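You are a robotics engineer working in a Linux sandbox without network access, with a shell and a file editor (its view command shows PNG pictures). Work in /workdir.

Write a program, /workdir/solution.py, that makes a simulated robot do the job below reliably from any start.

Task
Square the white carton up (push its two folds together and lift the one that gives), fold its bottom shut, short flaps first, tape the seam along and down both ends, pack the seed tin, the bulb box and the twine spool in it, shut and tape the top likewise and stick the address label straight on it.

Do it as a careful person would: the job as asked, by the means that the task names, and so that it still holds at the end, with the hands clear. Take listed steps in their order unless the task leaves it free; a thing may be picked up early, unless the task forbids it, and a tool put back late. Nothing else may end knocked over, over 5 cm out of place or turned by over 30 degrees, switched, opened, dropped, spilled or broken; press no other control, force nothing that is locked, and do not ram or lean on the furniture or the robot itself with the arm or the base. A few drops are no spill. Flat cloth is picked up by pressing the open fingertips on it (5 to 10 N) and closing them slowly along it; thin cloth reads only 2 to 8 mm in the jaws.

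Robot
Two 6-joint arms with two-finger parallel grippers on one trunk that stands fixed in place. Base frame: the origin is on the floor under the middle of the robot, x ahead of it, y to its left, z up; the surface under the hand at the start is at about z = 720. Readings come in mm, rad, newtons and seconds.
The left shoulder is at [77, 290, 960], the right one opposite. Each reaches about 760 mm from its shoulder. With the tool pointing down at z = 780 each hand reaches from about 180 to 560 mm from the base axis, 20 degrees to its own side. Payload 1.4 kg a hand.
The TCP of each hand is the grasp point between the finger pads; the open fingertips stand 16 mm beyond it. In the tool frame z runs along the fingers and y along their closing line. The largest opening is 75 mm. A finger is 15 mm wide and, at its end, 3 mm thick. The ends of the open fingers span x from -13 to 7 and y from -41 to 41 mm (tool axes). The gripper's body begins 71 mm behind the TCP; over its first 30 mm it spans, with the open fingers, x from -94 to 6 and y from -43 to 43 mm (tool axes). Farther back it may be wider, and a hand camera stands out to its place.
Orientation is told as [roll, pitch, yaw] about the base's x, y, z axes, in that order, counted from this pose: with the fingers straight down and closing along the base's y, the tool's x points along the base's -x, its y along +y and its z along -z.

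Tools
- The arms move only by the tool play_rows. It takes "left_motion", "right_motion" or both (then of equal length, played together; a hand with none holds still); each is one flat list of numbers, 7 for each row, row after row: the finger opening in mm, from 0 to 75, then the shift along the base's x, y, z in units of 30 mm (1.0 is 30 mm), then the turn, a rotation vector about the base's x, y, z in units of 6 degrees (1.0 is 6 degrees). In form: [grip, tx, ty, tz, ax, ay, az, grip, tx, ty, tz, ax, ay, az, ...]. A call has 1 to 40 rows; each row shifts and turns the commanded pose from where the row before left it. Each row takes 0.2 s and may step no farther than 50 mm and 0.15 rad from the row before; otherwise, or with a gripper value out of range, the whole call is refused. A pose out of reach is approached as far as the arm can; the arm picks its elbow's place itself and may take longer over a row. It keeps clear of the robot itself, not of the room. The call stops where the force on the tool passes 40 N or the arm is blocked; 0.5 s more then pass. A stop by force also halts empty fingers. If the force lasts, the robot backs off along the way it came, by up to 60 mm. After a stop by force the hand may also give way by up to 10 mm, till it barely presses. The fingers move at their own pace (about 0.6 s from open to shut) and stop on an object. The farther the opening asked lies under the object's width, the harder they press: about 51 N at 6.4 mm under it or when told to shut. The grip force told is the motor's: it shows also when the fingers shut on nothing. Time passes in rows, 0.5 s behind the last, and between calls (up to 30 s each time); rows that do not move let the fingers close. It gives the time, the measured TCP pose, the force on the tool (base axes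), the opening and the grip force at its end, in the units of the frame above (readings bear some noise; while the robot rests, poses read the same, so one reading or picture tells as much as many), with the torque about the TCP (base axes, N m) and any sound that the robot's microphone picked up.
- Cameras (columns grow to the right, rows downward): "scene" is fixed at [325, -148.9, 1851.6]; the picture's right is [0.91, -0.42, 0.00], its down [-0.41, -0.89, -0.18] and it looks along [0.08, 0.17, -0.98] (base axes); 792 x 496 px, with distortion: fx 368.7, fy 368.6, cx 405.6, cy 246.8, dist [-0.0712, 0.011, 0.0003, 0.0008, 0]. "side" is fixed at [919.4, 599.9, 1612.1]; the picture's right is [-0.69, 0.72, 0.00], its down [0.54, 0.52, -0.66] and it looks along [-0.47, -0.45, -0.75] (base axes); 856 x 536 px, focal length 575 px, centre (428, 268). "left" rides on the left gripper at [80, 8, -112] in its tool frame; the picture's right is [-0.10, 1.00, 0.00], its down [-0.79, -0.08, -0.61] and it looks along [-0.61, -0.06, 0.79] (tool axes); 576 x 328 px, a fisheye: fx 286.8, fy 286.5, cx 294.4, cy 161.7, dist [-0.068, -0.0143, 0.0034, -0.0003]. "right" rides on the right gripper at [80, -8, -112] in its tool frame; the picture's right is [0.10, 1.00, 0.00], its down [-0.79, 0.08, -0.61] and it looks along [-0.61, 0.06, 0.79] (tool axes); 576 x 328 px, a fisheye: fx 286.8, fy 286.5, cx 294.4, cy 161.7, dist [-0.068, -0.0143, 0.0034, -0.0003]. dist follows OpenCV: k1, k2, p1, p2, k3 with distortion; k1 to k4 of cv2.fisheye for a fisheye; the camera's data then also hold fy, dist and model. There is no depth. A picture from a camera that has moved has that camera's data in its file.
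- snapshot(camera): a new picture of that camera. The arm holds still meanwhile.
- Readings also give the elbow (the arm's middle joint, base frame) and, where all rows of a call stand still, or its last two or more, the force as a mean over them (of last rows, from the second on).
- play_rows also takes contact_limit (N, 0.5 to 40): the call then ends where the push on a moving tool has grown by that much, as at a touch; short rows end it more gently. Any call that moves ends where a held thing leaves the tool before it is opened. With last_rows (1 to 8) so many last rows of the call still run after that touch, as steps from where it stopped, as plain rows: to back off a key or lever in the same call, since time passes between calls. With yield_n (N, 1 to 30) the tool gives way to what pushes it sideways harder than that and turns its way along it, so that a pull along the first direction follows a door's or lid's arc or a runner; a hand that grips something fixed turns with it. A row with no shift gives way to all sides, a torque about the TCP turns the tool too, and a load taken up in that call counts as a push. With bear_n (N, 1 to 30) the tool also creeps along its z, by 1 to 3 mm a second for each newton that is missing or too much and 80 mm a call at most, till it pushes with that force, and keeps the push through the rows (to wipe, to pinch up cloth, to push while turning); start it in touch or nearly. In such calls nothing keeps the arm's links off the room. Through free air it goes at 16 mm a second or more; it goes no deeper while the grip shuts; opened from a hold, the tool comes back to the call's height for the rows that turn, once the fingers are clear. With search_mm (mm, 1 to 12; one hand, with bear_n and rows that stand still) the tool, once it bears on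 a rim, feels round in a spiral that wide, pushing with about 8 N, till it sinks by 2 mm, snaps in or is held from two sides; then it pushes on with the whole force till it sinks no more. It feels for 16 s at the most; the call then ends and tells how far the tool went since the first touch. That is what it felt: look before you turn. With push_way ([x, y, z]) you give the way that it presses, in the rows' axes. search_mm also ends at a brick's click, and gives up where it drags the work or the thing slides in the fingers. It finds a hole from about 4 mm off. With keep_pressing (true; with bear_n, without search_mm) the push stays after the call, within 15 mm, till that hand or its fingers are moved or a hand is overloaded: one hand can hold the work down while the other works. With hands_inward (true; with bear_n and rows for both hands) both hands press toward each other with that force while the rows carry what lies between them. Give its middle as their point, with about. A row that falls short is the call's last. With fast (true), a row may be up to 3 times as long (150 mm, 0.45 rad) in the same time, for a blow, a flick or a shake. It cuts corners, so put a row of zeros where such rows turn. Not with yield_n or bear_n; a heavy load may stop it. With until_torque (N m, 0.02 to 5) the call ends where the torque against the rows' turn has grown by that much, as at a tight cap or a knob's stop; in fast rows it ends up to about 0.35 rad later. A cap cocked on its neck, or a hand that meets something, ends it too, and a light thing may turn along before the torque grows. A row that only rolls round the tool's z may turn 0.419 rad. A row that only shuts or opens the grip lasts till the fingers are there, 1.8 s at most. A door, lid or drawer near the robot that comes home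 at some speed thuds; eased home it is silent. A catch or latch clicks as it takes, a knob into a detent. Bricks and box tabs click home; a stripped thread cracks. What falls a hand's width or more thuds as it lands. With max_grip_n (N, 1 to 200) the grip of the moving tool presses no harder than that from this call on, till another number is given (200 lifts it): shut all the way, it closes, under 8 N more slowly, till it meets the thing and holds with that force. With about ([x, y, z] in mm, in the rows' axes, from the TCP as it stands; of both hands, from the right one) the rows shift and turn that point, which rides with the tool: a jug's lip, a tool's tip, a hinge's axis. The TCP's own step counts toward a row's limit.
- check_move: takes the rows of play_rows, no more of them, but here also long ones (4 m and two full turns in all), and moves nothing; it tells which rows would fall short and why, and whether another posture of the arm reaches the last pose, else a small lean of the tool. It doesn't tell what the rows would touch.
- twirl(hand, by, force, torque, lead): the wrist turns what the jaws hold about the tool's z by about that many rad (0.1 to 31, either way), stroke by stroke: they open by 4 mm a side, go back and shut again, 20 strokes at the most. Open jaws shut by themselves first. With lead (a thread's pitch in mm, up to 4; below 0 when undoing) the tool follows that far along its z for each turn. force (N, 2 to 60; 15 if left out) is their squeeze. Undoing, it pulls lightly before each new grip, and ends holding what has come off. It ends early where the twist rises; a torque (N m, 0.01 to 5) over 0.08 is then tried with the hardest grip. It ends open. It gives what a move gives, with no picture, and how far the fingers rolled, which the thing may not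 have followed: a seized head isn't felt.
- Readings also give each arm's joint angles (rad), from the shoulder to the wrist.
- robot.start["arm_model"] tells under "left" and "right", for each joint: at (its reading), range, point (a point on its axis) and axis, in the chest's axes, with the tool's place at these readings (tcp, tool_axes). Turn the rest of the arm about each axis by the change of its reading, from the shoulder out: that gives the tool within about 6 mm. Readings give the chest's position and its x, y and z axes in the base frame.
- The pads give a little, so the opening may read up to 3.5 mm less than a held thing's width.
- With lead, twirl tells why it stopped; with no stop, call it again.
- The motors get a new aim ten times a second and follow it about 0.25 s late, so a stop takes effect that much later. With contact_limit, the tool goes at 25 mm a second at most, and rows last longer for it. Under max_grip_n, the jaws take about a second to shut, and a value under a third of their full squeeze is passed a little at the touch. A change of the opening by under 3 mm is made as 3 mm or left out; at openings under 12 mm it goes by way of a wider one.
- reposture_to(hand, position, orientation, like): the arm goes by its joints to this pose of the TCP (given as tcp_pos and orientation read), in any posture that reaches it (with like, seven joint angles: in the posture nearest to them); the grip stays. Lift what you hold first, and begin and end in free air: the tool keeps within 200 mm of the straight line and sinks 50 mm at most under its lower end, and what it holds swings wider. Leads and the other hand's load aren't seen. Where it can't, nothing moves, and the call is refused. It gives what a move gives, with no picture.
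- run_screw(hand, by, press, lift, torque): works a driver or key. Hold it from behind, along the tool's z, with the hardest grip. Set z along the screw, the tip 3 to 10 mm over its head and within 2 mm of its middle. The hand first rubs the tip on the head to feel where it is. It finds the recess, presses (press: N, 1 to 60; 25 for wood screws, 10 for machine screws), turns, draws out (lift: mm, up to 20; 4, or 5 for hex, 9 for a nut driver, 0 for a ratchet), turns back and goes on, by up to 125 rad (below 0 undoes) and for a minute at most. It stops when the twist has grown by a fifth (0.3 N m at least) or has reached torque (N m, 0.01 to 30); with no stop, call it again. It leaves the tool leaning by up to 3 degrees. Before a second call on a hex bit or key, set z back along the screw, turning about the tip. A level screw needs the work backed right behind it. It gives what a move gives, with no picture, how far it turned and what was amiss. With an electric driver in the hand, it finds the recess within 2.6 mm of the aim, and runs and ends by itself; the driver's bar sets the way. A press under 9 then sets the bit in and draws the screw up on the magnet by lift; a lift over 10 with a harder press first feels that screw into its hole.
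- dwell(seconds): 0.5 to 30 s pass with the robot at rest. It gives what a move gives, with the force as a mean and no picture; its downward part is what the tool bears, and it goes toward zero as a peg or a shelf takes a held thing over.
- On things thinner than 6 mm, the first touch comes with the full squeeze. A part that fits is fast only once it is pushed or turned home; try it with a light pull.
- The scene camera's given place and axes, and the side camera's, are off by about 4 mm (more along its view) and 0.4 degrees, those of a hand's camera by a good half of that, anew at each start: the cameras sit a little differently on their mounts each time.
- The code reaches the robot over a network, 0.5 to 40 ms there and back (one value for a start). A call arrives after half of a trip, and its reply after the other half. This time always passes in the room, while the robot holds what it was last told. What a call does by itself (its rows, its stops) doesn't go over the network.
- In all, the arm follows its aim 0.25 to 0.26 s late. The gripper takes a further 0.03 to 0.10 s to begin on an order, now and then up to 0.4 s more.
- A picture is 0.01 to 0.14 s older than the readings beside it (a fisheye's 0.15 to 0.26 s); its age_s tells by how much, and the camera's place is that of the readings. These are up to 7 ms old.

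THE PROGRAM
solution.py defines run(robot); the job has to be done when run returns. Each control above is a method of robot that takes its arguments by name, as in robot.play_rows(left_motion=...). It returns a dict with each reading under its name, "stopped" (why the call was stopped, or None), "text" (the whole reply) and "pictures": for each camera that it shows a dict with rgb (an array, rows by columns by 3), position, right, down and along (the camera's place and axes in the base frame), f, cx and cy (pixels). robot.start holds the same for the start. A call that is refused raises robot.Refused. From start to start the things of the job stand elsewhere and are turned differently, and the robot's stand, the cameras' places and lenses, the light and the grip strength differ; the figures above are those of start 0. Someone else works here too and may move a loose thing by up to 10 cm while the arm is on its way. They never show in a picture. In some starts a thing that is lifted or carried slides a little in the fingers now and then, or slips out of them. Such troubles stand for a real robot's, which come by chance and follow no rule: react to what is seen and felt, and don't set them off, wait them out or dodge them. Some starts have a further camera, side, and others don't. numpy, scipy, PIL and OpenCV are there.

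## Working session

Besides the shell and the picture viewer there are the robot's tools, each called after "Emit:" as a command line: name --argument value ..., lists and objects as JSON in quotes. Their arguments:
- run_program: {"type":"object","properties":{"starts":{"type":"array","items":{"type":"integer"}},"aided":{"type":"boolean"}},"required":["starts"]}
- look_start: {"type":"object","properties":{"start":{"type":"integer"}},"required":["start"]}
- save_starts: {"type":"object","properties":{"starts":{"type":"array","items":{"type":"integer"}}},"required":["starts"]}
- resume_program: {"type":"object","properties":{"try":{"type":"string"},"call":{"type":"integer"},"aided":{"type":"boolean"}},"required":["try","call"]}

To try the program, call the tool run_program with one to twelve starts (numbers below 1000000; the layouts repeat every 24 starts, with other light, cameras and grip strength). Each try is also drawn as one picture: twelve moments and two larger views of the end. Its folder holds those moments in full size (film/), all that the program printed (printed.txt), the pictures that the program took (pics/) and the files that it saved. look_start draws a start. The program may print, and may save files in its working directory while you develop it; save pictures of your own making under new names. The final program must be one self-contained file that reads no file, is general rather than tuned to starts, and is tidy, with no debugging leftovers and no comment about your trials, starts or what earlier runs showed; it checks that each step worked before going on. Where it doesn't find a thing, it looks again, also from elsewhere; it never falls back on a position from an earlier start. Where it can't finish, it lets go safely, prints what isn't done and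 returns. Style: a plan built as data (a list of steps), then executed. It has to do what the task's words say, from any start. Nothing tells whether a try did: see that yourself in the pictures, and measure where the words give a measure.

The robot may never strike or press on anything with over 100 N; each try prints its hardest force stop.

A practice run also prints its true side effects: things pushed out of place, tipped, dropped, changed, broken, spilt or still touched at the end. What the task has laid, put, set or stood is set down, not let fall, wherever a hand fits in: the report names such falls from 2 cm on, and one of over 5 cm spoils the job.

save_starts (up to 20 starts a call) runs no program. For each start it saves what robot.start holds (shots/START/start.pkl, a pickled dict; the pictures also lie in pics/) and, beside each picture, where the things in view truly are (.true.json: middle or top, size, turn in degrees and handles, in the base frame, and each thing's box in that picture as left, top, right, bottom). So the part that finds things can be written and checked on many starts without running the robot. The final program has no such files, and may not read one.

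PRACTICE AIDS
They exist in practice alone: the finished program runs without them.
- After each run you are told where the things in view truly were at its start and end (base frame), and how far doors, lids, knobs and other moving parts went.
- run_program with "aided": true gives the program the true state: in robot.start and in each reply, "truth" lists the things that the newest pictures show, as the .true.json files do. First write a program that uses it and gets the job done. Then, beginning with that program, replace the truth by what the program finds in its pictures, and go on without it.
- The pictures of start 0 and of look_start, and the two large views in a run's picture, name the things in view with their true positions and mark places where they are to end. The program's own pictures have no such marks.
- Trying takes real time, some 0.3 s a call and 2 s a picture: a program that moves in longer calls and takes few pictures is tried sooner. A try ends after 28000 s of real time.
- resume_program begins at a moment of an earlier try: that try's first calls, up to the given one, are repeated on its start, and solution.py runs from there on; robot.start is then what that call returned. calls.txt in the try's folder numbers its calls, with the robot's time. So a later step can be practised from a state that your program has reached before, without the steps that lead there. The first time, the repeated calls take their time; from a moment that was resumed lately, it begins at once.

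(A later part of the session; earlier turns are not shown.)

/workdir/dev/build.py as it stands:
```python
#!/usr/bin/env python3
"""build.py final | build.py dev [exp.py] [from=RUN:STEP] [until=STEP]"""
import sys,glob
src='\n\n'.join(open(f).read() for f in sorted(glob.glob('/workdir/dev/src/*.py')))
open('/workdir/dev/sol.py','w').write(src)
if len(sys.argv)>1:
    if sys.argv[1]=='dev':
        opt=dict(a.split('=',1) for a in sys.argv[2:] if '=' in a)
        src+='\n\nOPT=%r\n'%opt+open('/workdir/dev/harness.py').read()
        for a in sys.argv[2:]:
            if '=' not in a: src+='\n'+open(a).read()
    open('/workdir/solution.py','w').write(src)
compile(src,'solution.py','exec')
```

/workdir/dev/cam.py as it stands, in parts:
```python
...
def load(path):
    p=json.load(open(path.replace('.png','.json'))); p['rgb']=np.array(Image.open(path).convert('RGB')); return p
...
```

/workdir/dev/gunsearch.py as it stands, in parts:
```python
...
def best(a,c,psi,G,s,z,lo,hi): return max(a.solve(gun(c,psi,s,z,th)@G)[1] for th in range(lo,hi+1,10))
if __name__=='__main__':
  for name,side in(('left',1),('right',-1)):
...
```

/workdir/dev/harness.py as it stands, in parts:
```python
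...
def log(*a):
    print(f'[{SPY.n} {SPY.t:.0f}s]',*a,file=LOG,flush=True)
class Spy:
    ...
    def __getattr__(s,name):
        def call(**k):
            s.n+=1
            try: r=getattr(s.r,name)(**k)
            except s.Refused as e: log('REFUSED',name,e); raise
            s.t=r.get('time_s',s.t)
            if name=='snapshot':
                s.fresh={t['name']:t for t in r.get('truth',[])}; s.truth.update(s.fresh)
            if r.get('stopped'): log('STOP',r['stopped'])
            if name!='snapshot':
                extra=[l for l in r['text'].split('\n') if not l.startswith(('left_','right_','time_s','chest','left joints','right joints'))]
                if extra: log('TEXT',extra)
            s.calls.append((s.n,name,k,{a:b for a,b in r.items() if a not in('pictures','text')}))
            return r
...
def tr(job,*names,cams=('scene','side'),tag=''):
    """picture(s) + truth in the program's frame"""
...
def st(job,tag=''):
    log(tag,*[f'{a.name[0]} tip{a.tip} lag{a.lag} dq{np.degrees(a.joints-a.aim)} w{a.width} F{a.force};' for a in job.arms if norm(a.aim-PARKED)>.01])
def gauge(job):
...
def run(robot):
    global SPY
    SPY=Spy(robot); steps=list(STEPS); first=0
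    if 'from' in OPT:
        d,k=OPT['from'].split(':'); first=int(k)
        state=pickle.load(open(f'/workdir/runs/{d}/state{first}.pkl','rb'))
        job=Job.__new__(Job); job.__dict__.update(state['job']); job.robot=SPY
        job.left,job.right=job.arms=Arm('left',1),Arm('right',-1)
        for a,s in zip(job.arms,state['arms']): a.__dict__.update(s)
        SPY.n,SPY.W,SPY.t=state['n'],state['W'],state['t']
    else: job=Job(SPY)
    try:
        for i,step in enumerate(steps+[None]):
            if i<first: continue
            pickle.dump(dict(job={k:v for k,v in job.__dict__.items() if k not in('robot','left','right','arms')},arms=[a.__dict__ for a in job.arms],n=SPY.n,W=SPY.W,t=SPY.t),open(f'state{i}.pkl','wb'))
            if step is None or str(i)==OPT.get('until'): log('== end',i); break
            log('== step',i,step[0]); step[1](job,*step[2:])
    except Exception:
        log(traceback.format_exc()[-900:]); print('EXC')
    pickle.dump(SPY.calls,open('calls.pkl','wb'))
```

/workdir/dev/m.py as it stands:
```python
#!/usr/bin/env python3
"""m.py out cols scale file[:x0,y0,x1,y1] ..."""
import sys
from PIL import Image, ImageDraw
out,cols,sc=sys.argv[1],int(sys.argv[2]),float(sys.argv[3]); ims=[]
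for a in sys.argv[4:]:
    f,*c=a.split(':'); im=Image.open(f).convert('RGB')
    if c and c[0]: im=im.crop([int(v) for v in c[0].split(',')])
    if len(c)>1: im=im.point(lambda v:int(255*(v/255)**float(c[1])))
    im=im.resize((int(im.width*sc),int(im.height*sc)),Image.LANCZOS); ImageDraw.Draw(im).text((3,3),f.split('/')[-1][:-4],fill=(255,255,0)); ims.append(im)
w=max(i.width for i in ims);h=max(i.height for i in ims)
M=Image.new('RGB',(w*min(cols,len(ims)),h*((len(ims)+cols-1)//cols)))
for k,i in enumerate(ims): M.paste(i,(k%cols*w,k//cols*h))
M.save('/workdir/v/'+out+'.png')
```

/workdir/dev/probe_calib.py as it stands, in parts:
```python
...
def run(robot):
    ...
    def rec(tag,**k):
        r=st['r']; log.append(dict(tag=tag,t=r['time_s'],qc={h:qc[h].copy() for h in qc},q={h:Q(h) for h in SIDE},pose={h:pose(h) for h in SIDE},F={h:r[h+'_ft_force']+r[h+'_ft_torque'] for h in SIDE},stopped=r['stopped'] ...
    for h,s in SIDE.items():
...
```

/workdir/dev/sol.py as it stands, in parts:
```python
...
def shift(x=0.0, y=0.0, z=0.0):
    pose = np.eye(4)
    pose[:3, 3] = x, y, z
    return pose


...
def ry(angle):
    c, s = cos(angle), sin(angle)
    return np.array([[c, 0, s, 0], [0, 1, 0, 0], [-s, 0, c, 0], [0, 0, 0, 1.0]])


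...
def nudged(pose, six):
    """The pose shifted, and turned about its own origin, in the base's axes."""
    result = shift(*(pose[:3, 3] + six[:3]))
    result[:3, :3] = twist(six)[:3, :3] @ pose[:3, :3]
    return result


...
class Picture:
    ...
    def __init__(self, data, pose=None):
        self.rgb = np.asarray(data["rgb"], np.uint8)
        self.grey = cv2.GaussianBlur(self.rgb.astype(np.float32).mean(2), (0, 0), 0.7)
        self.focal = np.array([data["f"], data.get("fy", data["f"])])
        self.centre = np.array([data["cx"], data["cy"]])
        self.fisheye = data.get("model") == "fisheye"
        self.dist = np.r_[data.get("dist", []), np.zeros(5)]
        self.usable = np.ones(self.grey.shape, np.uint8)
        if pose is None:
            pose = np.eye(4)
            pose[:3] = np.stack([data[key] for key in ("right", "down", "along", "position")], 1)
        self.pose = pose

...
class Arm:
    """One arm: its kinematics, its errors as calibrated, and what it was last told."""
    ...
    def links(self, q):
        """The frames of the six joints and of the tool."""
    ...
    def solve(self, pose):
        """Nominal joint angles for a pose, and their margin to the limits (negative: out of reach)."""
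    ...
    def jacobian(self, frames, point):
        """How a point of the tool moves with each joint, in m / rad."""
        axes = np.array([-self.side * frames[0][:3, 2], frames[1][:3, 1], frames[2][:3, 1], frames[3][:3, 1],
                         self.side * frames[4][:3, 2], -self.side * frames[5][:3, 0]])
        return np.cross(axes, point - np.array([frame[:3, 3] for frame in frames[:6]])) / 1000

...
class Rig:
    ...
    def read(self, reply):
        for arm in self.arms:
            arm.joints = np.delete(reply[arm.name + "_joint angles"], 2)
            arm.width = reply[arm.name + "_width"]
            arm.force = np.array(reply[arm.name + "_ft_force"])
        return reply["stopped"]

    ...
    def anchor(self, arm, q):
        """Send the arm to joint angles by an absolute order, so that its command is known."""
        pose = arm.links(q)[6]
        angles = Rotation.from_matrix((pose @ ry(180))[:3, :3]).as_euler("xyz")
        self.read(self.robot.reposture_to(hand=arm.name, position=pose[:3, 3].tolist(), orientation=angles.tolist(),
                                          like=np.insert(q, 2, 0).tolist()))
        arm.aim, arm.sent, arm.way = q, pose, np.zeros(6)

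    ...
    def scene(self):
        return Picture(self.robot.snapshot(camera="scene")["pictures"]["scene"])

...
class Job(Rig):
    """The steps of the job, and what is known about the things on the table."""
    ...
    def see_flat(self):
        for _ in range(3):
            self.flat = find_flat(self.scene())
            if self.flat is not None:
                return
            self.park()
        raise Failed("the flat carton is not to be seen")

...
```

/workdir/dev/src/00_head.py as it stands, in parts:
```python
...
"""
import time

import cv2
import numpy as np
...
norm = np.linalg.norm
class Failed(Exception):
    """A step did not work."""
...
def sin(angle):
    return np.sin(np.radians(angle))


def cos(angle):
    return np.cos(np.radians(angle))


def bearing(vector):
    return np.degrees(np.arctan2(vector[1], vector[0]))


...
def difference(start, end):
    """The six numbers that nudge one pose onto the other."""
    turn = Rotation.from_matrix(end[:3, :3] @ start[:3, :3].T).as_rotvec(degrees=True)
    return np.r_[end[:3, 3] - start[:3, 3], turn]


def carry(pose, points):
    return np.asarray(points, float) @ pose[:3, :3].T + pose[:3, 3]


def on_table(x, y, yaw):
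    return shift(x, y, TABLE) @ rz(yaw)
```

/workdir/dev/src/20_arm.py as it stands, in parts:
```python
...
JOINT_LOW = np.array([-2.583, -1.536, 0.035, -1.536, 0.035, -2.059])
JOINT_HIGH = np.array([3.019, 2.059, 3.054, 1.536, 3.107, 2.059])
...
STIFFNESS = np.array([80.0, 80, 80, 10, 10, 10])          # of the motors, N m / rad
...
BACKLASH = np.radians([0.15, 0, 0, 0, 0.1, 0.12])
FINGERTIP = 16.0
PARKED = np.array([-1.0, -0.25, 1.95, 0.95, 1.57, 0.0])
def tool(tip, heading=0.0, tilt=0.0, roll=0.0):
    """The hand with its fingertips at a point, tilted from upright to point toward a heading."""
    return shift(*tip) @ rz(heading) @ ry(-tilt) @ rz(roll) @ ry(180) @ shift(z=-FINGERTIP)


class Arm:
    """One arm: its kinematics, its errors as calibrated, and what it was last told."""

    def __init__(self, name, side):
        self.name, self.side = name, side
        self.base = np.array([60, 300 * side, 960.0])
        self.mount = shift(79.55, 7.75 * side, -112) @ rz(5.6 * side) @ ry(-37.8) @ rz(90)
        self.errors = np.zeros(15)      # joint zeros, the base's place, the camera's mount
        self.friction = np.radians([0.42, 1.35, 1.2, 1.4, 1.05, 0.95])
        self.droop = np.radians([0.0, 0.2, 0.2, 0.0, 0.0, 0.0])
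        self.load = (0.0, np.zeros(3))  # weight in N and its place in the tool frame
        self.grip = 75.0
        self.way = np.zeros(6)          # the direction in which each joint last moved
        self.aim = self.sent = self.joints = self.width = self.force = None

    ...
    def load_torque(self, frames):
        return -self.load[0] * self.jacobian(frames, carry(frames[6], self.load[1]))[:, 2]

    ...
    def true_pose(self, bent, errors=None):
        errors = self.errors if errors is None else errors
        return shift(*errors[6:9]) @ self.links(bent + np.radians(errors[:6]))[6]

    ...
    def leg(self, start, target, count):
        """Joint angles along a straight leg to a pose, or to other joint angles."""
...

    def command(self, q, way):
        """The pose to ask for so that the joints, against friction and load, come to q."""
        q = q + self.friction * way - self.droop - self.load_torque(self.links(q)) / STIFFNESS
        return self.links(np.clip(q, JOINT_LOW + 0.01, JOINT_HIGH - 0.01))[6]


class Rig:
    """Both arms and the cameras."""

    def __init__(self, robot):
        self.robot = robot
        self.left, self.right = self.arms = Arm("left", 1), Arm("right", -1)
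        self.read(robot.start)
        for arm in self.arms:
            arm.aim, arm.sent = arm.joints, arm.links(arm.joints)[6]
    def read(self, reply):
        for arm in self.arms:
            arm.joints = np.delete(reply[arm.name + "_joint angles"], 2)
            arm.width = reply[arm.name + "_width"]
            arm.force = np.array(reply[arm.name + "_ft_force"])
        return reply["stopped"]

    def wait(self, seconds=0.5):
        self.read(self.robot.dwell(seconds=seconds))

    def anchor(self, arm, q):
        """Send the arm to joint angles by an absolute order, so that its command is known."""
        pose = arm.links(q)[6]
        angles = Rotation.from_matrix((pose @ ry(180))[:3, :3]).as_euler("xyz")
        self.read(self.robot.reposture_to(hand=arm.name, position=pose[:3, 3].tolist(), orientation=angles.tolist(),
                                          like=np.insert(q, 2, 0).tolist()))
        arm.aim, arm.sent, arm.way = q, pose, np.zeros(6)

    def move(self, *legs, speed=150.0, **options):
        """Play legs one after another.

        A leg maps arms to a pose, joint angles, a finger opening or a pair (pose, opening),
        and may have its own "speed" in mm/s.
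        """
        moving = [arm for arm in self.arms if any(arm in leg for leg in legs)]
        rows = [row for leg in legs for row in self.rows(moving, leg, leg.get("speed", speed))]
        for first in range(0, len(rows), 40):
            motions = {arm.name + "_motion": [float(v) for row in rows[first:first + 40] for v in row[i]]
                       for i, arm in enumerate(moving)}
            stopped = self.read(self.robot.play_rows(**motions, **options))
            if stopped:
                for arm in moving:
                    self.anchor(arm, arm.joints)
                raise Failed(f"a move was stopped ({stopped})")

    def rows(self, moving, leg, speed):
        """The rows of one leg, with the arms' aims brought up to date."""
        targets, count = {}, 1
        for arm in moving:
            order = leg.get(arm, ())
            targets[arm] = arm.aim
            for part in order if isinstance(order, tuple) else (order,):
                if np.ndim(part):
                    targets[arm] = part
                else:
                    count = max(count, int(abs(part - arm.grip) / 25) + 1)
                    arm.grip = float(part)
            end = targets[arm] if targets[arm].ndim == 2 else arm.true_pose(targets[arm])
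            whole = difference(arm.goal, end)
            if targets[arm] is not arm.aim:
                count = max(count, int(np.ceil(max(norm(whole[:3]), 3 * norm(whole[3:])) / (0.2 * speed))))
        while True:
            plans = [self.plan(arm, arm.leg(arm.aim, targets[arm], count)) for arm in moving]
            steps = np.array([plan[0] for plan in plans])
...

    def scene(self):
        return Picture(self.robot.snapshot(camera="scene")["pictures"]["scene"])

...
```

```bash
cd /workdir; cat > dev/fitkp.py <<'E'
import sys,pickle; sys.path.insert(0,'/workdir/dev')
from sol import *
np.set_printoptions(precision=2,suppress=True,linewidth=200)
def replay(run):
    calls=pickle.load(open(f'/workdir/runs/{run}/calls.pkl','rb'))
    arms=Arm('left',1),Arm('right',-1); sent={}; out=[]; prev={}
    for n,name,k,r in calls:
        if name=='snapshot': continue
        for a in arms:
            moved=False
            if name=='reposture_to' and k['hand']==a.name:
                P=shift(*k['position']); P[:3,:3]=Rotation.from_euler('xyz',k['orientation']).as_matrix(); sent[a]=P@ry(180)
            if a.name+'_motion' in k:
                moved=True
                for row in np.reshape(k[a.name+'_motion'],(-1,7)): sent[a]=nudged(sent[a],np.r_[row[1:4]*30,row[4:]*6])
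            if a not in sent or r['stopped']: continue
            q=np.delete(r[a.name+'_joint angles'],2); qc=a.solve(sent[a])[0]; fr=a.links(q)
            axes=np.array([-a.side*fr[0][:3,2],fr[1][:3,1],fr[2][:3,1],fr[3][:3,1],a.side*fr[4][:3,2],-a.side*fr[5][:3,0]])
            tau=a.jacobian(fr,fr[6][:3,3])@r[a.name+'_ft_force']+axes@r[a.name+'_ft_torque']
            out.append((n,name,a,moved,q,qc,tau))
    return out
if __name__=='__main__':
    D=replay(sys.argv[1])
    E=np.array([d[4]-d[5] for d in D]); T=np.array([d[6] for d in D])
    for j in range(6):
        p=np.polyfit(E[:,j],T[:,j],1); print(j,p,np.std(T[:,j]-np.polyval(p,E[:,j])))
    last=None
    for n,name,a,moved,q,qc,tau in D:
        if moved or (name=='dwell' and last==(a,n-1)): print(n,name[:5],a.name[0],np.degrees(q).round(0),np.degrees(q-qc))
        if moved: last=a,n
E
python3 dev/build.py; python3 dev/fitkp.py 007_start9
```

```text
0 [-11.21  -0.03] 0.5325098750102035
1 [22.89 -0.14] 0.7652994586422693
2 [47.47 -0.13] 0.4577447710051166
3 [-6.41 -0.06] 0.4945009200247279
4 [ 1.73 -0.01] 0.23392110288918125
5 [3.11 0.04] 0.11558554045676701
4 play_ l [  3.  38.  82.  61.  50. -87.] [-0.18 -1.44  1.69 -1.32  1.5   1.64]
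5 dwell l [  3.  38.  82.  61.  50. -88.] [-0.13 -1.44  1.52 -1.27  1.21  0.67]
7 play_ l [ 23.  17. 111.  30.  70. -74.] [-0.09  1.61 -1.4   2.2  -1.57 -0.83]
8 dwell l [ 23.  17. 112.  29.  70. -74.] [-0.09  1.49 -0.77  1.28 -1.11 -0.72]
10 play_ l [ 71.   8. 141.   1. 138. -73.] [-0.23  1.29 -0.86  1.29 -1.71 -0.69]
11 dwell l [ 71.   8. 141.   1. 138. -73.] [-0.23  1.12 -0.68  1.29 -1.37 -0.69]
13 play_ l [ 69.  50.  86.  40. 144. -86.] [ 0.45 -1.35  1.71 -3.49 -1.71  1.37]
14 dwell l [ 69.  50.  86.  42. 145. -87.] [ 0.45 -1.35  1.48 -1.49 -1.36  0.85]
16 play_ l [ 63.  42.  71.  63. 120.  65.] [ 0.59  2.16  1.11 -1.35  1.41 -2.14]
17 dwell l [ 63.  42.  71.  63. 120.  67.] [ 0.47  2.16  1.11 -1.07  1.13 -0.76]
19 play_ l [37. 37. 64. 70. 88. 40.] [-0.12  1.4   1.61 -2.13  3.3   2.23]
20 dwell l [37. 37. 64. 70. 86. 38.] [-0.12  1.4   1.61 -1.61  1.29  0.86]
22 play_ l [ 5. 32. 90. 52. 42. 82.] [ 0.37  1.68 -0.72  1.41  2.5  -1.27]
23 dwell l [ 5. 32. 90. 52. 41. 83.] [ 0.37  1.56 -0.72  1.07  1.42 -0.47]
25 play_ l [ 17.  -0. 153. -16.  55.  92.] [-0.25  0.58 -0.5   5.1  -2.01 -0.91]
26 dwell l [ 17.  -0. 153. -20.  56.  92.] [-0.25  0.58 -0.5   1.6  -0.97 -0.4 ]
28 play_ l [-57. -15. 111.  53.  90.   1.] [ 0.31  0.69  1.17 -2.43 -1.39  2.33]
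29 play_ r [ -3.  40.  79.  68.  51. -95.] [-0.16 -1.44  1.5  -1.21  1.5   1.77]
30 dwell r [ -3.  40.  79.  68.  51. -96.] [-0.1  -1.44  1.33 -1.09  1.33  0.97]
32 play_ r [ 15.  14. 114.  33.  66. -82.] [-0.01  1.54 -0.94  2.92 -2.02 -1.22]
33 dwell r [ 15.  14. 115.  30.  67. -81.] [ 0.11  1.48 -0.82  0.63 -0.93 -0.42]
35 play_ r [ 67.  -2. 152.  -5. 136. -77.] [-0.39  0.89 -0.85  1.63 -1.68 -0.12]
36 dwell r [ 67.  -2. 152.  -5. 136. -77.] [-0.28  0.89 -0.85  1.34 -0.99 -0.12]
38 play_ r [ 66.  41. 103.  29. 144. -91.] [-0.03 -1.36  1.24 -2.44 -1.67  1.34]
39 dwell r [ 66.  41. 103.  30. 145. -92.] [-0.03 -1.24  1.12 -1.01 -1.21  0.65]
41 play_ r [ 59.  31.  88.  55. 120.  61.] [ 0.45  2.2   0.89 -1.07  1.31 -2.32]
42 dwell r [ 59.  31.  88.  55. 120.  63.] [ 0.33  2.09  0.89 -0.9   1.19 -0.66]
44 play_ r [32. 30. 75. 67. 85. 33.] [-0.27  1.69  1.41 -1.26  1.49  1.07]
45 dwell r [32. 30. 75. 67. 85. 32.] [-0.27  1.69  1.29 -1.2   0.92  0.44]
47 play_ r [-2. 34. 87. 62. 41. 71.] [ 0.08 -1.15 -1.02  1.23  2.03 -1.75]
48 dwell r [-3. 34. 87. 62. 40. 72.] [-0.04 -1.15 -0.79  0.94  0.83 -0.95]
50 play_ r [  5.  -2. 153.  -7.  47.  80.] [-0.46  1.27 -0.89  5.21 -1.41 -1.25]
51 dwell r [  5.  -2. 153. -11.  48.  80.] [-0.46  1.16 -0.89  1.6  -1.01 -0.97]
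53 play_ r [-58. -15. 112.  54.  89.   1.] [ 0.02  0.75  1.29 -2.03 -1.68  2.04]
54 play_ l [ 16.  32. 123.   3.  90.   1.] [-0.15 -1.27 -0.35  2.48  1.39  0.95]
54 play_ r [  4.  27. 131.  -4.  88.   0.] [-0.09 -0.99 -0.8   2.62  1.04  0.52]
55 play_ l [ 16.  35. 123.  -1.  89.   0.] [-0.15 -4.1  -0.47  4.71  1.16  0.72]
55 play_ r [  4.  31. 131. -10.  88.   0.] [-0.09 -3.69 -1.08  4.43  1.04  0.4 ]
56 play_ l [ 15.  18. 116.  20.  89.   0.] [-0.26  1.12  1.1  -2.58  1.04  0.55]
56 play_ r [  4.  11. 124.  15.  87.   0.] [-0.09  1.06  1.2  -2.47  0.92  0.4 ]
57 play_ l [ 15.  31. 144. -37.  89.   0.] [-0.11 -1.07 -0.27  3.29  1.08  0.43]
57 play_ r [  3.  27. 152. -44.  87.   0.] [ 0.32 -0.95 -0.52  3.43  0.66 -0.02]
```

```bash
cd /workdir; python3 - <<'E'
import re
p='dev/src/20_arm.py'; s=open(p).read()
a=s.index('    def command(self, q, way):'); b=s.index('class Rig:')
s=s[:a]+'''    def command(self, q, way, push):
        """The pose to ask for so that the joints, against friction and load, come to q and give a push."""
        frames = self.links(q)
        torque = self.jacobian(frames, carry(frames[6], self.point)) @ push - self.load_torque(frames)
        q = q + self.friction * way - self.droop + torque / STIFFNESS
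        return self.links(np.clip(q, JOINT_LOW + 0.01, JOINT_HIGH - 0.01))[6]

    def follow(self, order, count):
        """Commands for one leg; the first only takes up the friction."""
        path = np.array([self.aim] + self.leg(self.aim, self.aim if order.to is None else order.to, count))
        pushes = np.linspace(self.push, self.push if order.to is None else order.push, count + 1)
        steps = np.diff(path, axis=0)
        commands = []
        for q, came, goes, push in zip(path, [steps[0], *steps], [0, *steps[1:], 0], pushes):
            self.way = np.clip(self.way + came / np.radians(0.15), -1, 1)
            commands.append(self.command(q + LEAD * goes, self.way, push))
        self.aim, self.push = path[-1], pushes[-1]
        self.grip = self.grip if order.grip is None else float(order.grip)
        return commands

    def duration(self, order, speed):
        """The rows that a leg needs."""
        rows = 0 if order.grip is None else abs(order.grip - self.grip) / 25
        if order.to is not None:
            whole = difference(self.goal, order.to if order.to.ndim == 2 else self.true_pose(order.to))
            rows = max(rows, max(norm(whole[:3]), 3 * norm(whole[3:])) / (0.2 * speed))
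        return int(np.ceil(rows))


'''+s[b:]
a=s.index('    def move(self, *legs'); b=s.index('    def scene(self):')
s=s[:a]+'''    def move(self, *legs, speed=150.0, **options):
        """Play legs one after another.

        A leg maps arms to an Order or just its target, and may set its own "speed" in mm/s or least "rows".
        """
        moving = [arm for arm in self.arms if any(arm in leg for leg in legs)]
        rows = [row for leg in legs for row in self.rows(moving, leg, leg.get("speed", speed))]
        for first in range(0, len(rows), 40):
            motions = {arm.name + "_motion": [float(v) for row in rows[first:first + 40] for v in row[i]]
                       for i, arm in enumerate(moving)}
            stopped = self.read(self.robot.play_rows(**motions, **options))
            if stopped:
                for arm in moving:
                    self.anchor(arm, arm.joints)
                raise Failed(f"a move was stopped ({stopped})")

    @staticmethod
    def rows(moving, leg, speed):
        """The rows of one leg, with the arms' aims brought up to date."""
        orders = [leg.get(arm, Order()) for arm in moving]
        orders = [order if isinstance(order, Order) else Order(order) for order in orders]
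        count = max(leg.get("rows", 1), *(arm.duration(order, speed) for arm, order in zip(moving, orders)))
        rows = []
        for index, poses in enumerate(zip(*(arm.follow(order, count) for arm, order in zip(moving, orders)))):
            steps = np.array([difference(arm.sent, pose) for arm, pose in zip(moving, poses)])
            size = max(norm(steps[:, :3], axis=1).max() / 49, norm(steps[:, 3:], axis=1).max() / 8.5)
            if index or size > 0.15:
                parts = int(size) + 1
                rows += [[np.r_[arm.grip, step[:3] / 30, step[3:] / 6]
                          for arm, step in zip(moving, steps / parts)]] * parts
                for arm, pose in zip(moving, poses):
                    arm.sent = pose
        return rows

'''+s[b:]
s=s.replace('''FINGERTIP = 16.0''','''LEAD = np.array([0, 0, 0, 0.7, 0.4, 0.4])                 # rows by which the wrist trails the other joints
FINGERTIP = 16.0''')
s=s.replace('''class Arm:''','''# What an arm does in one leg: where to (a pose or joint angles), the finger opening, the push at the end.
Order = namedtuple("Order", "to grip push", defaults=(None, None, (0, 0, 0)))


class Arm:''')
s=s.replace('''        self.grip = 75.0
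''','''        self.point = Z * FINGERTIP      # where pushes act, in the tool frame
        self.push = np.zeros(3)
        self.grip = 75.0
''')
s=s.replace('arm.aim, arm.sent, arm.way = q, pose, np.zeros(6)','arm.aim, arm.sent, arm.way, arm.push = q, pose, np.zeros(6), np.zeros(3)')
s=s.replace('''self.friction = np.radians([0.42, 1.35, 1.2, 1.4, 1.05, 0.95])''','self.friction = np.radians([0.33, 1.35, 1.1, 1.35, 1.1, 0.75])').replace('[0.0, 0.2, 0.2, 0.0, 0.0, 0.0]','[0.0, 0.15, 0.25, 0.0, 0.0, 0.0]')
open(p,'w').write(s)
p='dev/src/00_head.py'; s=open(p).read(); s=s.replace('import time\n','import time\nfrom collections import namedtuple\n'); open(p,'w').write(s)
p='dev/harness.py'; s=open(p).read()
s=s.replace("a.__dict__.update(s)","a.__dict__.update({k:v for k,v in s.items() if k not in('friction','droop')})")
s=s.replace("'left joints','right joints'","'left joints','right joints','stops so far','stopped in'")
open(p,'w').write(s)
E
cat > dev/e1.py <<'E'
def drag(j):
    j.see_flat(); F=j.flat; G=on_table(460,-20,-90)
    def hands(F,z,f=0): return {a:Order(tool(carry(F,[-a.side*120,0,z]),bearing(F[:,0])+90-a.side*30,15),0,-f*Z) for a in j.arms}
    j.move(hands(F,100),hands(F,30),{**hands(F,14),'speed':30}); st(j,'above'); j.move(hands(F,7,8),speed=20); st(j,'press'); tr(j,'inside','angles',tag='press')
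    j.move(hands(G,7,8),speed=40); st(j,'dragged');tr(j,'inside','angles',tag='drag')
    j.move(hands(G,60)); j.see_flat(); log(j.flat[:2,3],bearing(j.flat[:,0]))
def square(j):
    F=j.flat; L,R=j.arms
    hl=lambda x,z: F@tool((x,0,z),0,30); hr=lambda x,z,t=35: F@tool((x,0,z),180,t)
    j.move({L:Order(hl(-200,60),50),R:Order(hr(205,60),50)}); j.move({L:hl(-200,3),R:hr(205,3)},speed=50); st(j,'down')
    j.move({L:Order(hl(-186,3),push=-3*Z),R:Order(hr(178,3),push=-2*Z)},speed=30); st(j,'in'); tr(j,'inside','angles',tag='in')
    for a0,a1 in ((0,10),(10,25),(25,45),(45,70),(70,90)):
        j.move(*[{R:hr(30+(148-a*.2)*cos(a)+5*sin(a),(148-a*.2)*sin(a),35+a*.2),L:Order(F@tool((-186,0,4),0,30+a*.2),push=-2*Z)} for a in np.linspace(a0,a1,4)[1:]],speed=50); st(j,a1); tr(j,'inside','angles',tag=f'a{a1}')
    j.move({R:hr(120,135,50)},speed=50); j.wait(2); tr(j,'inside','angles',tag='free')
STEPS=[('begin',Job.begin),('cal',Job.calibrate_arms),('gauge',gauge),('drag',drag),('square',square)]
E
python3 dev/build.py dev dev/e1.py from=007_start9:3
```

```text
(no output)
```

Emit:
resume_program --try "007_start9" --call 53 --aided true

```text
start 9: the program ran to its end; ended at 108 s after 34 calls; force stops 0; side effects: none; picture: runs/008_start9/film.png
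truly, at the start (base frame, mm): white carton middle [463.0, 48.0, 722.0], turned -80.0 degrees; seed tin middle [467.0, -377.0, 734.0], turned -94.0 degrees; white carton inside top [419.0, 40.0, 798.0], turned -80.0 degrees; bulb box middle [556.0, -482.0, 740.0], turned -179.0 degrees; twine spool middle [499.0, 547.0, 740.0], turned 79.0 degrees; address label middle [635.0, -251.0, 795.0], turned -99.0 degrees; red tape gun middle [598.0, 292.0, 749.0], turned 7.0 degrees
truly, at the end (base frame, mm): white carton middle [465.0, 50.0, 722.0], turned -83.0 degrees; seed tin middle [467.0, -377.0, 734.0], turned -94.0 degrees; white carton inside top [420.0, 45.0, 798.0], turned -83.0 degrees; bulb box middle [556.0, -482.0, 740.0], turned -179.0 degrees; twine spool middle [499.0, 547.0, 740.0], turned 79.0 degrees; address label middle [635.0, -251.0, 795.0], turned -99.0 degrees; white carton left wall middle [461.0, 80.0, 728.0], turned to 2.0 degrees (shut 90.0, open 0.0); white carton left bottom flap middle [377.0, 71.0, 728.0], turned to 0.0 degrees (shut 90.0, open 0.0); white carton left top flap middle [545.0, 90.0, 728.0], turned to 0.0 degrees (shut 90.0, open 0.0); white carton right wall middle [485.0, -129.0, 724.0], turned to 2.0 degrees (shut 90.0, open 0.0); white carton front bottom flap middle [376.0, 40.0, 722.0], turned to 0.0 degrees (shut 90.0, open 0.0); white carton back wall middle [482.0, -99.0, 731.0], turned to 178.0 degrees (shut 90.0, open 0.0); white carton front top flap middle [553.0, 61.0, 722.0], turned to 0.0 degrees (shut 90.0, open 0.0); white carton right top flap middle [570.0, -119.0, 724.0], turned to -0.0 degrees (shut 90.0, open 0.0); white carton right bottom flap middle [401.0, -138.0, 724.0], turned to -0.0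 degrees (shut 90.0, open 0.0); white carton back top flap middle [570.0, -88.0, 731.0], turned to 0.0 degrees (shut 90.0, open 0.0)
truly, parts that move: white carton left wall turns from 90 (shut) to 0 (open) degrees: 2 at the start, 2 to 2 on the way, 2 at the end; white carton left top flap turns from 90 (shut) to 0 (open) degrees: 0 at the start, 0 to 0 on the way, 0 at the end; white carton front top flap turns from 90 (shut) to 0 (open) degrees: 0 at the start, 0 to 0 on the way, 0 at the end; white carton left bottom flap turns from 90 (shut) to 0 (open) degrees: 0 at the start, 0 to 0 on the way, 0 at the end; white carton front bottom flap turns from 90 (shut) to 0 (open) degrees: 0 at the start, 0 to 0 on the way, 0 at the end; white carton back wall turns from 90 (shut) to 0 (open) degrees: 178 at the start, 178 to 178 on the way, 178 at the end; white carton back top flap turns from 90 (shut) to 0 (open) degrees: 0 at the start, 0 to 0 on the way, 0 at the end; white carton back bottom flap turns from 90 (shut) to 0 (open) degrees: 0 at the start, 0 to 0 on the way, 0 at the end
```

```bash
cd /workdir; cat runs/008_start9/log.txt | cut -c1-260; ls runs/008_start9/v | head -3; python3 dev/m.py a 4 1 runs/008_start9/v/00[0123]*side.png
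```

```text
[53 72s] == step 3 drag
[55 79s] above l tip[448.7  94.1 734.7] lag[ 0.1 -0.8 -0.7] dq[ 0.1 -0.2  0.2 -0.  -0.1 -0.1] w0.0 F[0.  0.5 1.9]; r tip[ 491.7 -142.2  737.6] lag[-1.7 -1.  -3.7] dq[ 0.1 -0.5  0.  -0.1 -0.3 -0.1] w0.0 F[1.8 0.1 2.4];
[56 80s] press l tip[446.   95.1 728.4] lag[ 2.8 -1.8 -1.4] dq[ 0.2 -0.4  0.4  0.5  0.  -0.3] w0.0 F[-0.3  1.1 10. ]; r tip[ 488.3 -143.4  728.5] lag[ 1.7  0.2 -1.6] dq[ 0.1 -0.3  0.1  0.4 -0.3 -0.1] w0.0 F[-0.5 -0.9 15. ];
[58 80s] #0 press bb=0 bt=0 bw=178 fb=0 ft=0 lb=0 lt=-0 lw=2 rb=-0 rw=2 | inside [412.9  41.3 799. ] yaw -80.0 tilt None 
[59 82s] dragged l tip[447.8  95.9 727.6] lag[12.2  4.1 -0.6] dq[ 0.5 -0.3  0.3  1.8 -1.2  0.6] w0.0 F[-7.8  1.1 10.9]; r tip[ 484.5 -144.   731.2] lag[-24.7   3.9  -4.3] dq[-0.5 -0.1 -0.3 -4.4  2.1 -0.9] w0.0 F[8.  0.6 5.2];
[61 82s] #1 drag bb=0 bt=0 bw=178 fb=0 ft=0 lb=0 lt=0 lw=2 rb=-0 rw=2 | inside [413.9  42.3 798. ] yaw -81.0 tilt None 
[63 84s] [466.8 -25.5] -82.842939814938
[63 84s] == step 4 square
[65 91s] down l tip[439.8 172.6 724.1] lag[ 2.1  0.3 -1.2] dq[-0.  -0.5  0.6 -0.1 -0.  -0.2] w49.6 F[-0.6 -0.6  2.6]; r tip[ 494.1 -229.7  725.5] lag[-2.   0.7 -2.6] dq[-0.2 -0.4 -0.  -0.1  0.  -0. ] w50.3 F[ 0.1 -0.4  1.2];
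[66 92s] in l tip[443.7 167.4 722. ] lag[-0.1 -8.3  1. ] dq[-0.7 -0.1  0.3  0.2  0.8  0.1] w49.7 F[-5.9  3.8  5.7]; r tip[ 492.2 -214.4  722. ] lag[-3.5 12.3  0.9] dq[-1.   0.2 -0.4  0.2  1.  -0.1] w50.3 F[ 6.7 -4.7  0.6];
[68 92s] #2 in bb=0 bt=0 bw=178 fb=0 ft=0 lb=0 lt=0 lw=2 rb=-0 rw=2 | inside [413.9  44.3 798. ] yaw -83.0 tilt None 
[69 94s] 10 l tip[441.1 163.8 722.6] lag[ 2.5 -4.8  1.4] dq[-0.3  0.  -0.   1.   0.9 -0.2] w49.6 F[4.1 0.4 1.8]; r tip[ 487.6 -201.2  742.7] lag[0.7 2.3 2.6] dq[-0.3  0.3 -0.1  0.   0.3  0.2] w50.3 F[-1.  -0.1 -3.1];
[71 94s] #3 a10 bb=0 bt=0 bw=178 fb=0 ft=0 lb=0 lt=0 lw=2 rb=-0 rw=2 | inside [413.9  46.3 798. ] yaw -83.0 tilt None 
[72 96s] 25 l tip[441.6 163.8 723. ] lag[ 2.  -4.8  1. ] dq[-0.2 -0.2  0.1  0.8  1.2  0.2] w49.4 F[3.6 0.7 1.6]; r tip[ 485.4 -188.   776.6] lag[1.3 2.  3.8] dq[-0.   0.9 -0.8  1.   0.1 -0.2] w50.3 F[-0.2 -1.4 -3.6];
[74 96s] #4 a25 bb=0 bt=0 bw=178 fb=0 ft=0 lb=0 lt=0 lw=2 rb=-0 rw=2 | inside [413.9  46.3 798. ] yaw -83.0 tilt None 
[75 98s] 45 l tip[440.8 164.2 722.4] lag[ 2.8 -5.2  1.6] dq[-0.3 -0.2  0.3  0.7  1.2 -0. ] w49.4 F[-0.8  0.6  5.3]; r tip[ 483.1 -158.   817.1] lag[-0.1  1.6  1.1] dq[ 0.1  0.5 -0.7  0.8  0.2 -0.2] w50.3 F[ 2.  -0.4 -2.3];
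[77 98s] #5 a45 bb=0 bt=0 bw=178 fb=0 ft=0 lb=0 lt=0 lw=2 rb=-0 rw=2 | inside [413.9  46.3 798. ] yaw -83.0 tilt None 
[78 100s] 70 l tip[441.  164.2 723.4] lag[ 2.6 -5.2  0.5] dq[-0.2 -0.5  0.2  1.   1.5  0.1] w49.6 F[-0.2  1.4  5.3]; r tip[ 478.3 -106.9  842.8] lag[-1.7  1.5  3.1] dq[ 0.   0.6 -0.6  0.2  0.3 -0.1] w50.3 F[ 7.3 -0.8 -1. ];
[80 100s] #6 a70 bb=0 bt=0 bw=178 fb=0 ft=0 lb=0 lt=0 lw=2 rb=-0 rw=2 | inside [413.9  46.3 798. ] yaw -83.0 tilt None 
[81 102s] 90 l tip[440.1 163.8 723.4] lag[ 3.5 -4.8  0.6] dq[-0.4 -0.5  0.4  0.9  1.  -0.2] w49.4 F[0.1 1.1 5.3]; r tip[472.7 -61.2 846.3] lag[-1.8  0.9  3.6] dq[ 0.1  0.6 -0.4  0.   0.3 -0.2] w50.3 F[ 7.3 -0.9 -1.1];
[83 102s] #7 a90 bb=0 bt=0 bw=178 fb=0 ft=0 lb=0 lt=0 lw=2 rb=-0 rw=2 | inside [413.9  46.3 798. ] yaw -83.0 tilt None 
[87 108s] #8 free bb=0 bt=0 bw=178 fb=0 ft=0 lb=0 lt=0 lw=2 rb=-0 rw=2 | inside [413.9  46.3 798. ] yaw -83.0 tilt None 
[87 108s] == end 5
000_press_scene.png
000_press_side.png
001_drag_scene.png
```

View /workdir/v/a.png

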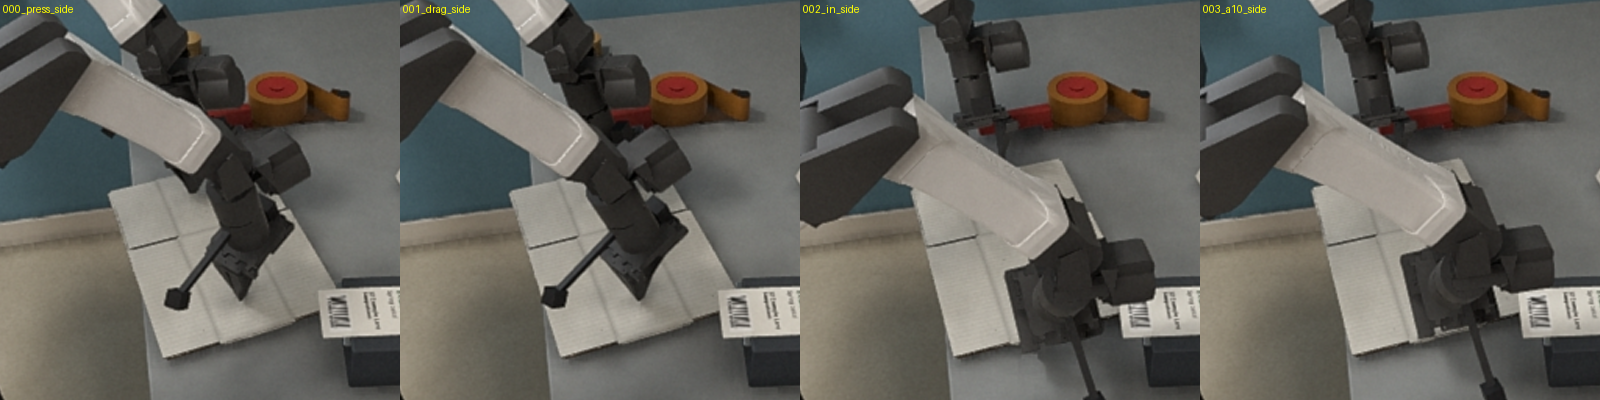

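```bash
cd /workdir; cat > dev/e1.py <<'E'
def square(j):
    j.see_flat(); F=j.flat; L,R=j.arms; ex=F[:3,0]
    hl=lambda x,z,t=36: F@tool((x,0,z),0,t); hr=lambda x,z,t=42: F@tool((x,0,z),180,t)
    j.move({L:Order(hl(-192,60),50),R:Order(hr(200,60),50)},{L:hl(-192,4),R:hr(200,4),'speed':40}); st(j,'down')
    j.move({L:Order(hl(-192,2),push=-4*Z),R:hr(184,4)},{L:Order(hl(-190,2),push=-4*Z+4*ex),R:Order(hr(178,4),push=-5*ex),'rows':4},speed=30); st(j,'in'); tr(j,'inside','angles',tag='in')
    for a0,a1 in ((0,10),(10,25),(25,45),(45,70),(70,90)):
        j.move(*[{R:Order(hr(28+150*cos(a),4+150*sin(a)-a*a/250),push=-5*ex*max(0,1-a/45)),L:Order(hl(-190,2,36+a*.1),push=-4*Z+3*ex)} for a in np.linspace(a0,a1,4)[1:]],speed=50); st(j,a1); tr(j,'inside','angles',tag=f'a{a1}')
    j.move({R:hr(100,120)},speed=50); j.wait(2); tr(j,'inside','angles',tag='free')
STEPS=[('begin',Job.begin),('cal',Job.calibrate_arms),('gauge',gauge),('square',square)]
E
sed -i "s/dq{np.degrees(a.joints-a.aim)} //" dev/harness.py
python3 dev/build.py dev dev/e1.py from=007_start9:3
```

```text
(no output)
```

Emit:
resume_program --try "007_start9" --call 53 --aided true

```text
start 9: the program ran to its end; ended at 101 s after 25 calls; force stops 0; side effects: none; picture: runs/009_start9/film.png
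truly, at the start (base frame, mm): white carton middle [463.0, 48.0, 722.0], turned -80.0 degrees; seed tin middle [467.0, -377.0, 734.0], turned -94.0 degrees; white carton inside top [419.0, 40.0, 798.0], turned -80.0 degrees; bulb box middle [556.0, -482.0, 740.0], turned -179.0 degrees; twine spool middle [499.0, 547.0, 740.0], turned 79.0 degrees; address label middle [635.0, -251.0, 795.0], turned -99.0 degrees; red tape gun middle [598.0, 292.0, 749.0], turned 7.0 degrees
truly, at the end (base frame, mm): seed tin middle [467.0, -377.0, 734.0], turned -94.0 degrees; white carton inside top [419.0, 41.0, 798.0], turned -81.0 degrees; bulb box middle [556.0, -482.0, 740.0], turned -179.0 degrees; twine spool middle [499.0, 547.0, 740.0], turned 79.0 degrees; address label middle [635.0, -251.0, 795.0], turned -99.0 degrees; white carton left wall middle [458.0, 78.0, 728.0], turned to 2.0 degrees (shut 90.0, open 0.0); white carton left bottom flap middle [374.0, 64.0, 728.0], turned to 0.0 degrees (shut 90.0, open 0.0); white carton left top flap middle [542.0, 92.0, 728.0], turned to 0.0 degrees (shut 90.0, open 0.0); white carton back wall middle [487.0, -100.0, 731.0], turned to 178.0 degrees (shut 90.0, open 0.0); white carton right wall middle [492.0, -130.0, 724.0], turned to 2.0 degrees (shut 90.0, open 0.0); white carton front bottom flap middle [375.0, 34.0, 722.0], turned to 0.0 degrees (shut 90.0, open 0.0); white carton front top flap middle [550.0, 63.0, 722.0], turned to 0.0 degrees (shut 90.0, open 0.0); white carton right top flap middle [576.0, -115.0, 724.0], turned to -0.0 degrees (shut 90.0, open 0.0); white carton back top flap middle [575.0, -85.0, 731.0], turned to 0.0 degrees (shut 90.0, open 0.0); white carton right bottom flap middle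 [409.0, -143.0, 724.0], turned to -0.0 degrees (shut 90.0, open 0.0); white carton back bottom flap middle [400.0, -114.0, 731.0], turned to 0.0 degrees (shut 90.0, open 0.0)
truly, parts that move: white carton left wall turns from 90 (shut) to 0 (open) degrees: 2 at the start, 2 to 2 on the way, 2 at the end; white carton right wall turns from 90 (shut) to 0 (open) degrees: 2 at the start, 2 to 2 on the way, 2 at the end; white carton left top flap turns from 90 (shut) to 0 (open) degrees: 0 at the start, 0 to 0 on the way, 0 at the end; white carton left bottom flap turns from 90 (shut) to 0 (open) degrees: 0 at the start, 0 to 0 on the way, 0 at the end; white carton back wall turns from 90 (shut) to 0 (open) degrees: 178 at the start, 178 to 178 on the way, 178 at the end; white carton right bottom flap turns from 90 (shut) to 0 (open) degrees: -0 at the start, -0 to -0 on the way, -0 at the end; white carton front top flap turns from 90 (shut) to 0 (open) degrees: 0 at the start, 0 to 0 on the way, 0 at the end; white carton front bottom flap turns from 90 (shut) to 0 (open) degrees: 0 at the start, 0 to 0 on the way, 0 at the end
```

```bash
cd /workdir; cat > dev/l.sh <<'E'
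#!/bin/bash
# l.sh [glob for montage] [cols] : log of last run
d=$(ls -d /workdir/runs/* | tail -1); echo $d; cut -c1-${W:-240} $d/log.txt | sed 's/  */ /g; s/\[ /[/g; s/ \]/]/g; s/ tilt None//'
[ -n "$1" ] && python3 /workdir/dev/m.py a ${2:-4} ${3:-1} $(eval ls $d/v/$1)
E
chmod +x dev/l.sh; dev/l.sh '00[2456]*side.png'
```

```text
/workdir/runs/009_start9
[53 72s] == step 3 square
[56 83s] down l tip[433.4 165.4 723.] lag[2.9 -1.3 0.9] w50.0 F[-0.5 1. 1.1]; r tip[506.1 -221.1 726.2] lag[-2.4 -0.9 -2.3] w50.0 F[0.2 -0.6 2.2];
[57 85s] in l tip[434.4 163.9 722.7] lag[2.3 -1.7 -0.7] w50.0 F[-4.9 5.7 7.5]; r tip[498.2 -196.2 723.6] lag[1.8 -4.1 0.3] w50.0 F[8.1 -5.6 -1.2];
[59 85s] #0 in bb=0 bt=0 bw=178 fb=0 ft=0 lb=0 lt=0 lw=2 rb=-0 rw=2 | inside [411.9 50.3 798.] yaw -80.0 
[60 86s] 10 l tip[433.9 158.8 722.6] lag[2.8 3.4 -0.6] w50.0 F[-0.9 1.5 6.2]; r tip[490.3 -178.4 750.] lag[9.3 -19.7 -0.5] w50.0 F[0.1 0.2 -3.4];
[62 86s] #1 a10 bb=0 bt=0 bw=178 fb=0 ft=0 lb=0 lt=0 lw=2 rb=-0 rw=2 | inside [411.9 45.3 798.] yaw -80.0 
[63 89s] 25 l tip[435.8 155.4 723.] lag[0.9 6.8 -1.] w50.0 F[0.4 0.6 5.3]; r tip[494.1 -172.4 787.7] lag[3.4 -14. -2.9] w50.0 F[0.6 -0.1 -2.6];
[65 89s] #2 a25 bb=0 bt=0 bw=178 fb=0 ft=0 lb=0 lt=0 lw=2 rb=-0 rw=2 | inside [412.9 42.3 798.] yaw -81.0 
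[66 91s] 45 l tip[435.9 155.6 723.2] lag[0.8 6.6 -1.2] w50.0 F[1.2 1.7 6.]; r tip[492.3 -152.5 823.] lag[0.1 -4.5 -1.1] w50.0 F[5.9 -1.1 -1.4];
[68 91s] #3 a45 bb=0 bt=0 bw=178 fb=0 ft=0 lb=0 lt=0 lw=2 rb=-0 rw=2 | inside [412.9 42.3 798.] yaw -81.0 
[69 93s] 70 l tip[435. 156.1 723.1] lag[1.7 6.2 -1.1] w50.0 F[1.1 2.2 5.3]; r tip[483.1 -100.1 843.5] lag[-0.1 -3. 1.8] w50.0 F[9.1 1.1 -1.7];
[71 93s] #4 a70 bb=0 bt=0 bw=178 fb=0 ft=0 lb=0 lt=0 lw=2 rb=-0 rw=2 | inside [412.9 42.3 798.] yaw -81.0 
[72 96s] 90 l tip[435.8 156. 723.7] lag[0.8 6.2 -1.7] w50.0 F[0.5 1.4 5.6]; r tip[474.4 -52.6 836.7] lag[-0.3 0.1 4.8] w50.0 F[2.3 0.3 1.1];
[74 96s] #5 a90 bb=0 bt=0 bw=178 fb=0 ft=0 lb=0 lt=0 lw=2 rb=-0 rw=2 | inside [412.9 42.3 798.] yaw -81.0 
[78 101s] #6 free bb=0 bt=0 bw=178 fb=0 ft=0 lb=0 lt=0 lw=2 rb=-0 rw=2 | inside [412.9 42.3 798.] yaw -81.0 
[78 101s] == end 4
```

View /workdir/v/a.png

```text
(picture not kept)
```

```bash
cd /workdir; cat > dev/e1.py <<'E'
def square(j):
    j.see_flat(); F=j.flat; L,R=j.arms; ex=F[:3,0]
    hl=lambda x,z,t=36: F@tool((x,0,z),0,t); hr=lambda x,z,t=56: F@tool((x,0,z),180,t,-90)
    j.move({L:Order(hl(-192,60),50),R:Order(hr(200,60),0)},{L:hl(-192,4),R:hr(200,4),'speed':40}); st(j,'down')
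    j.move({L:Order(hl(-192,2),push=-4*Z),R:hr(184,2.5)},{L:Order(hl(-190,2),push=-6*Z+4*ex),R:Order(hr(174,2.5),push=-8*ex),'rows':4},speed=30); st(j,'in'); tr(j,'inside','angles',tag='in',cams=('side','right'))
    for a0,a1 in ((0,3),(3,10),(10,25),(25,45),(45,70),(70,90)):
        j.move(*[{R:Order(hr(24+(150-a*.4)*cos(a),2.5+(150-a*.4)*sin(a)),push=(-8*ex+2*Z)*max(0,1-a/45)),L:Order(hl(-190,2,36+a*.1),push=-6*Z+2*ex)} for a in np.linspace(a0,a1,4)[1:]],speed=50); st(j,a1); tr(j,'inside','angles',tag=f'a{a1}',cams=('side','right'))
    j.move({R:hr(100,120)},speed=50); j.wait(2); tr(j,'inside','angles',tag='free')
STEPS=[('begin',Job.begin),('cal',Job.calibrate_arms),('gauge',gauge),('square',square)]
E
python3 dev/build.py dev dev/e1.py from=007_start9:3
```

```text
(no output)
```

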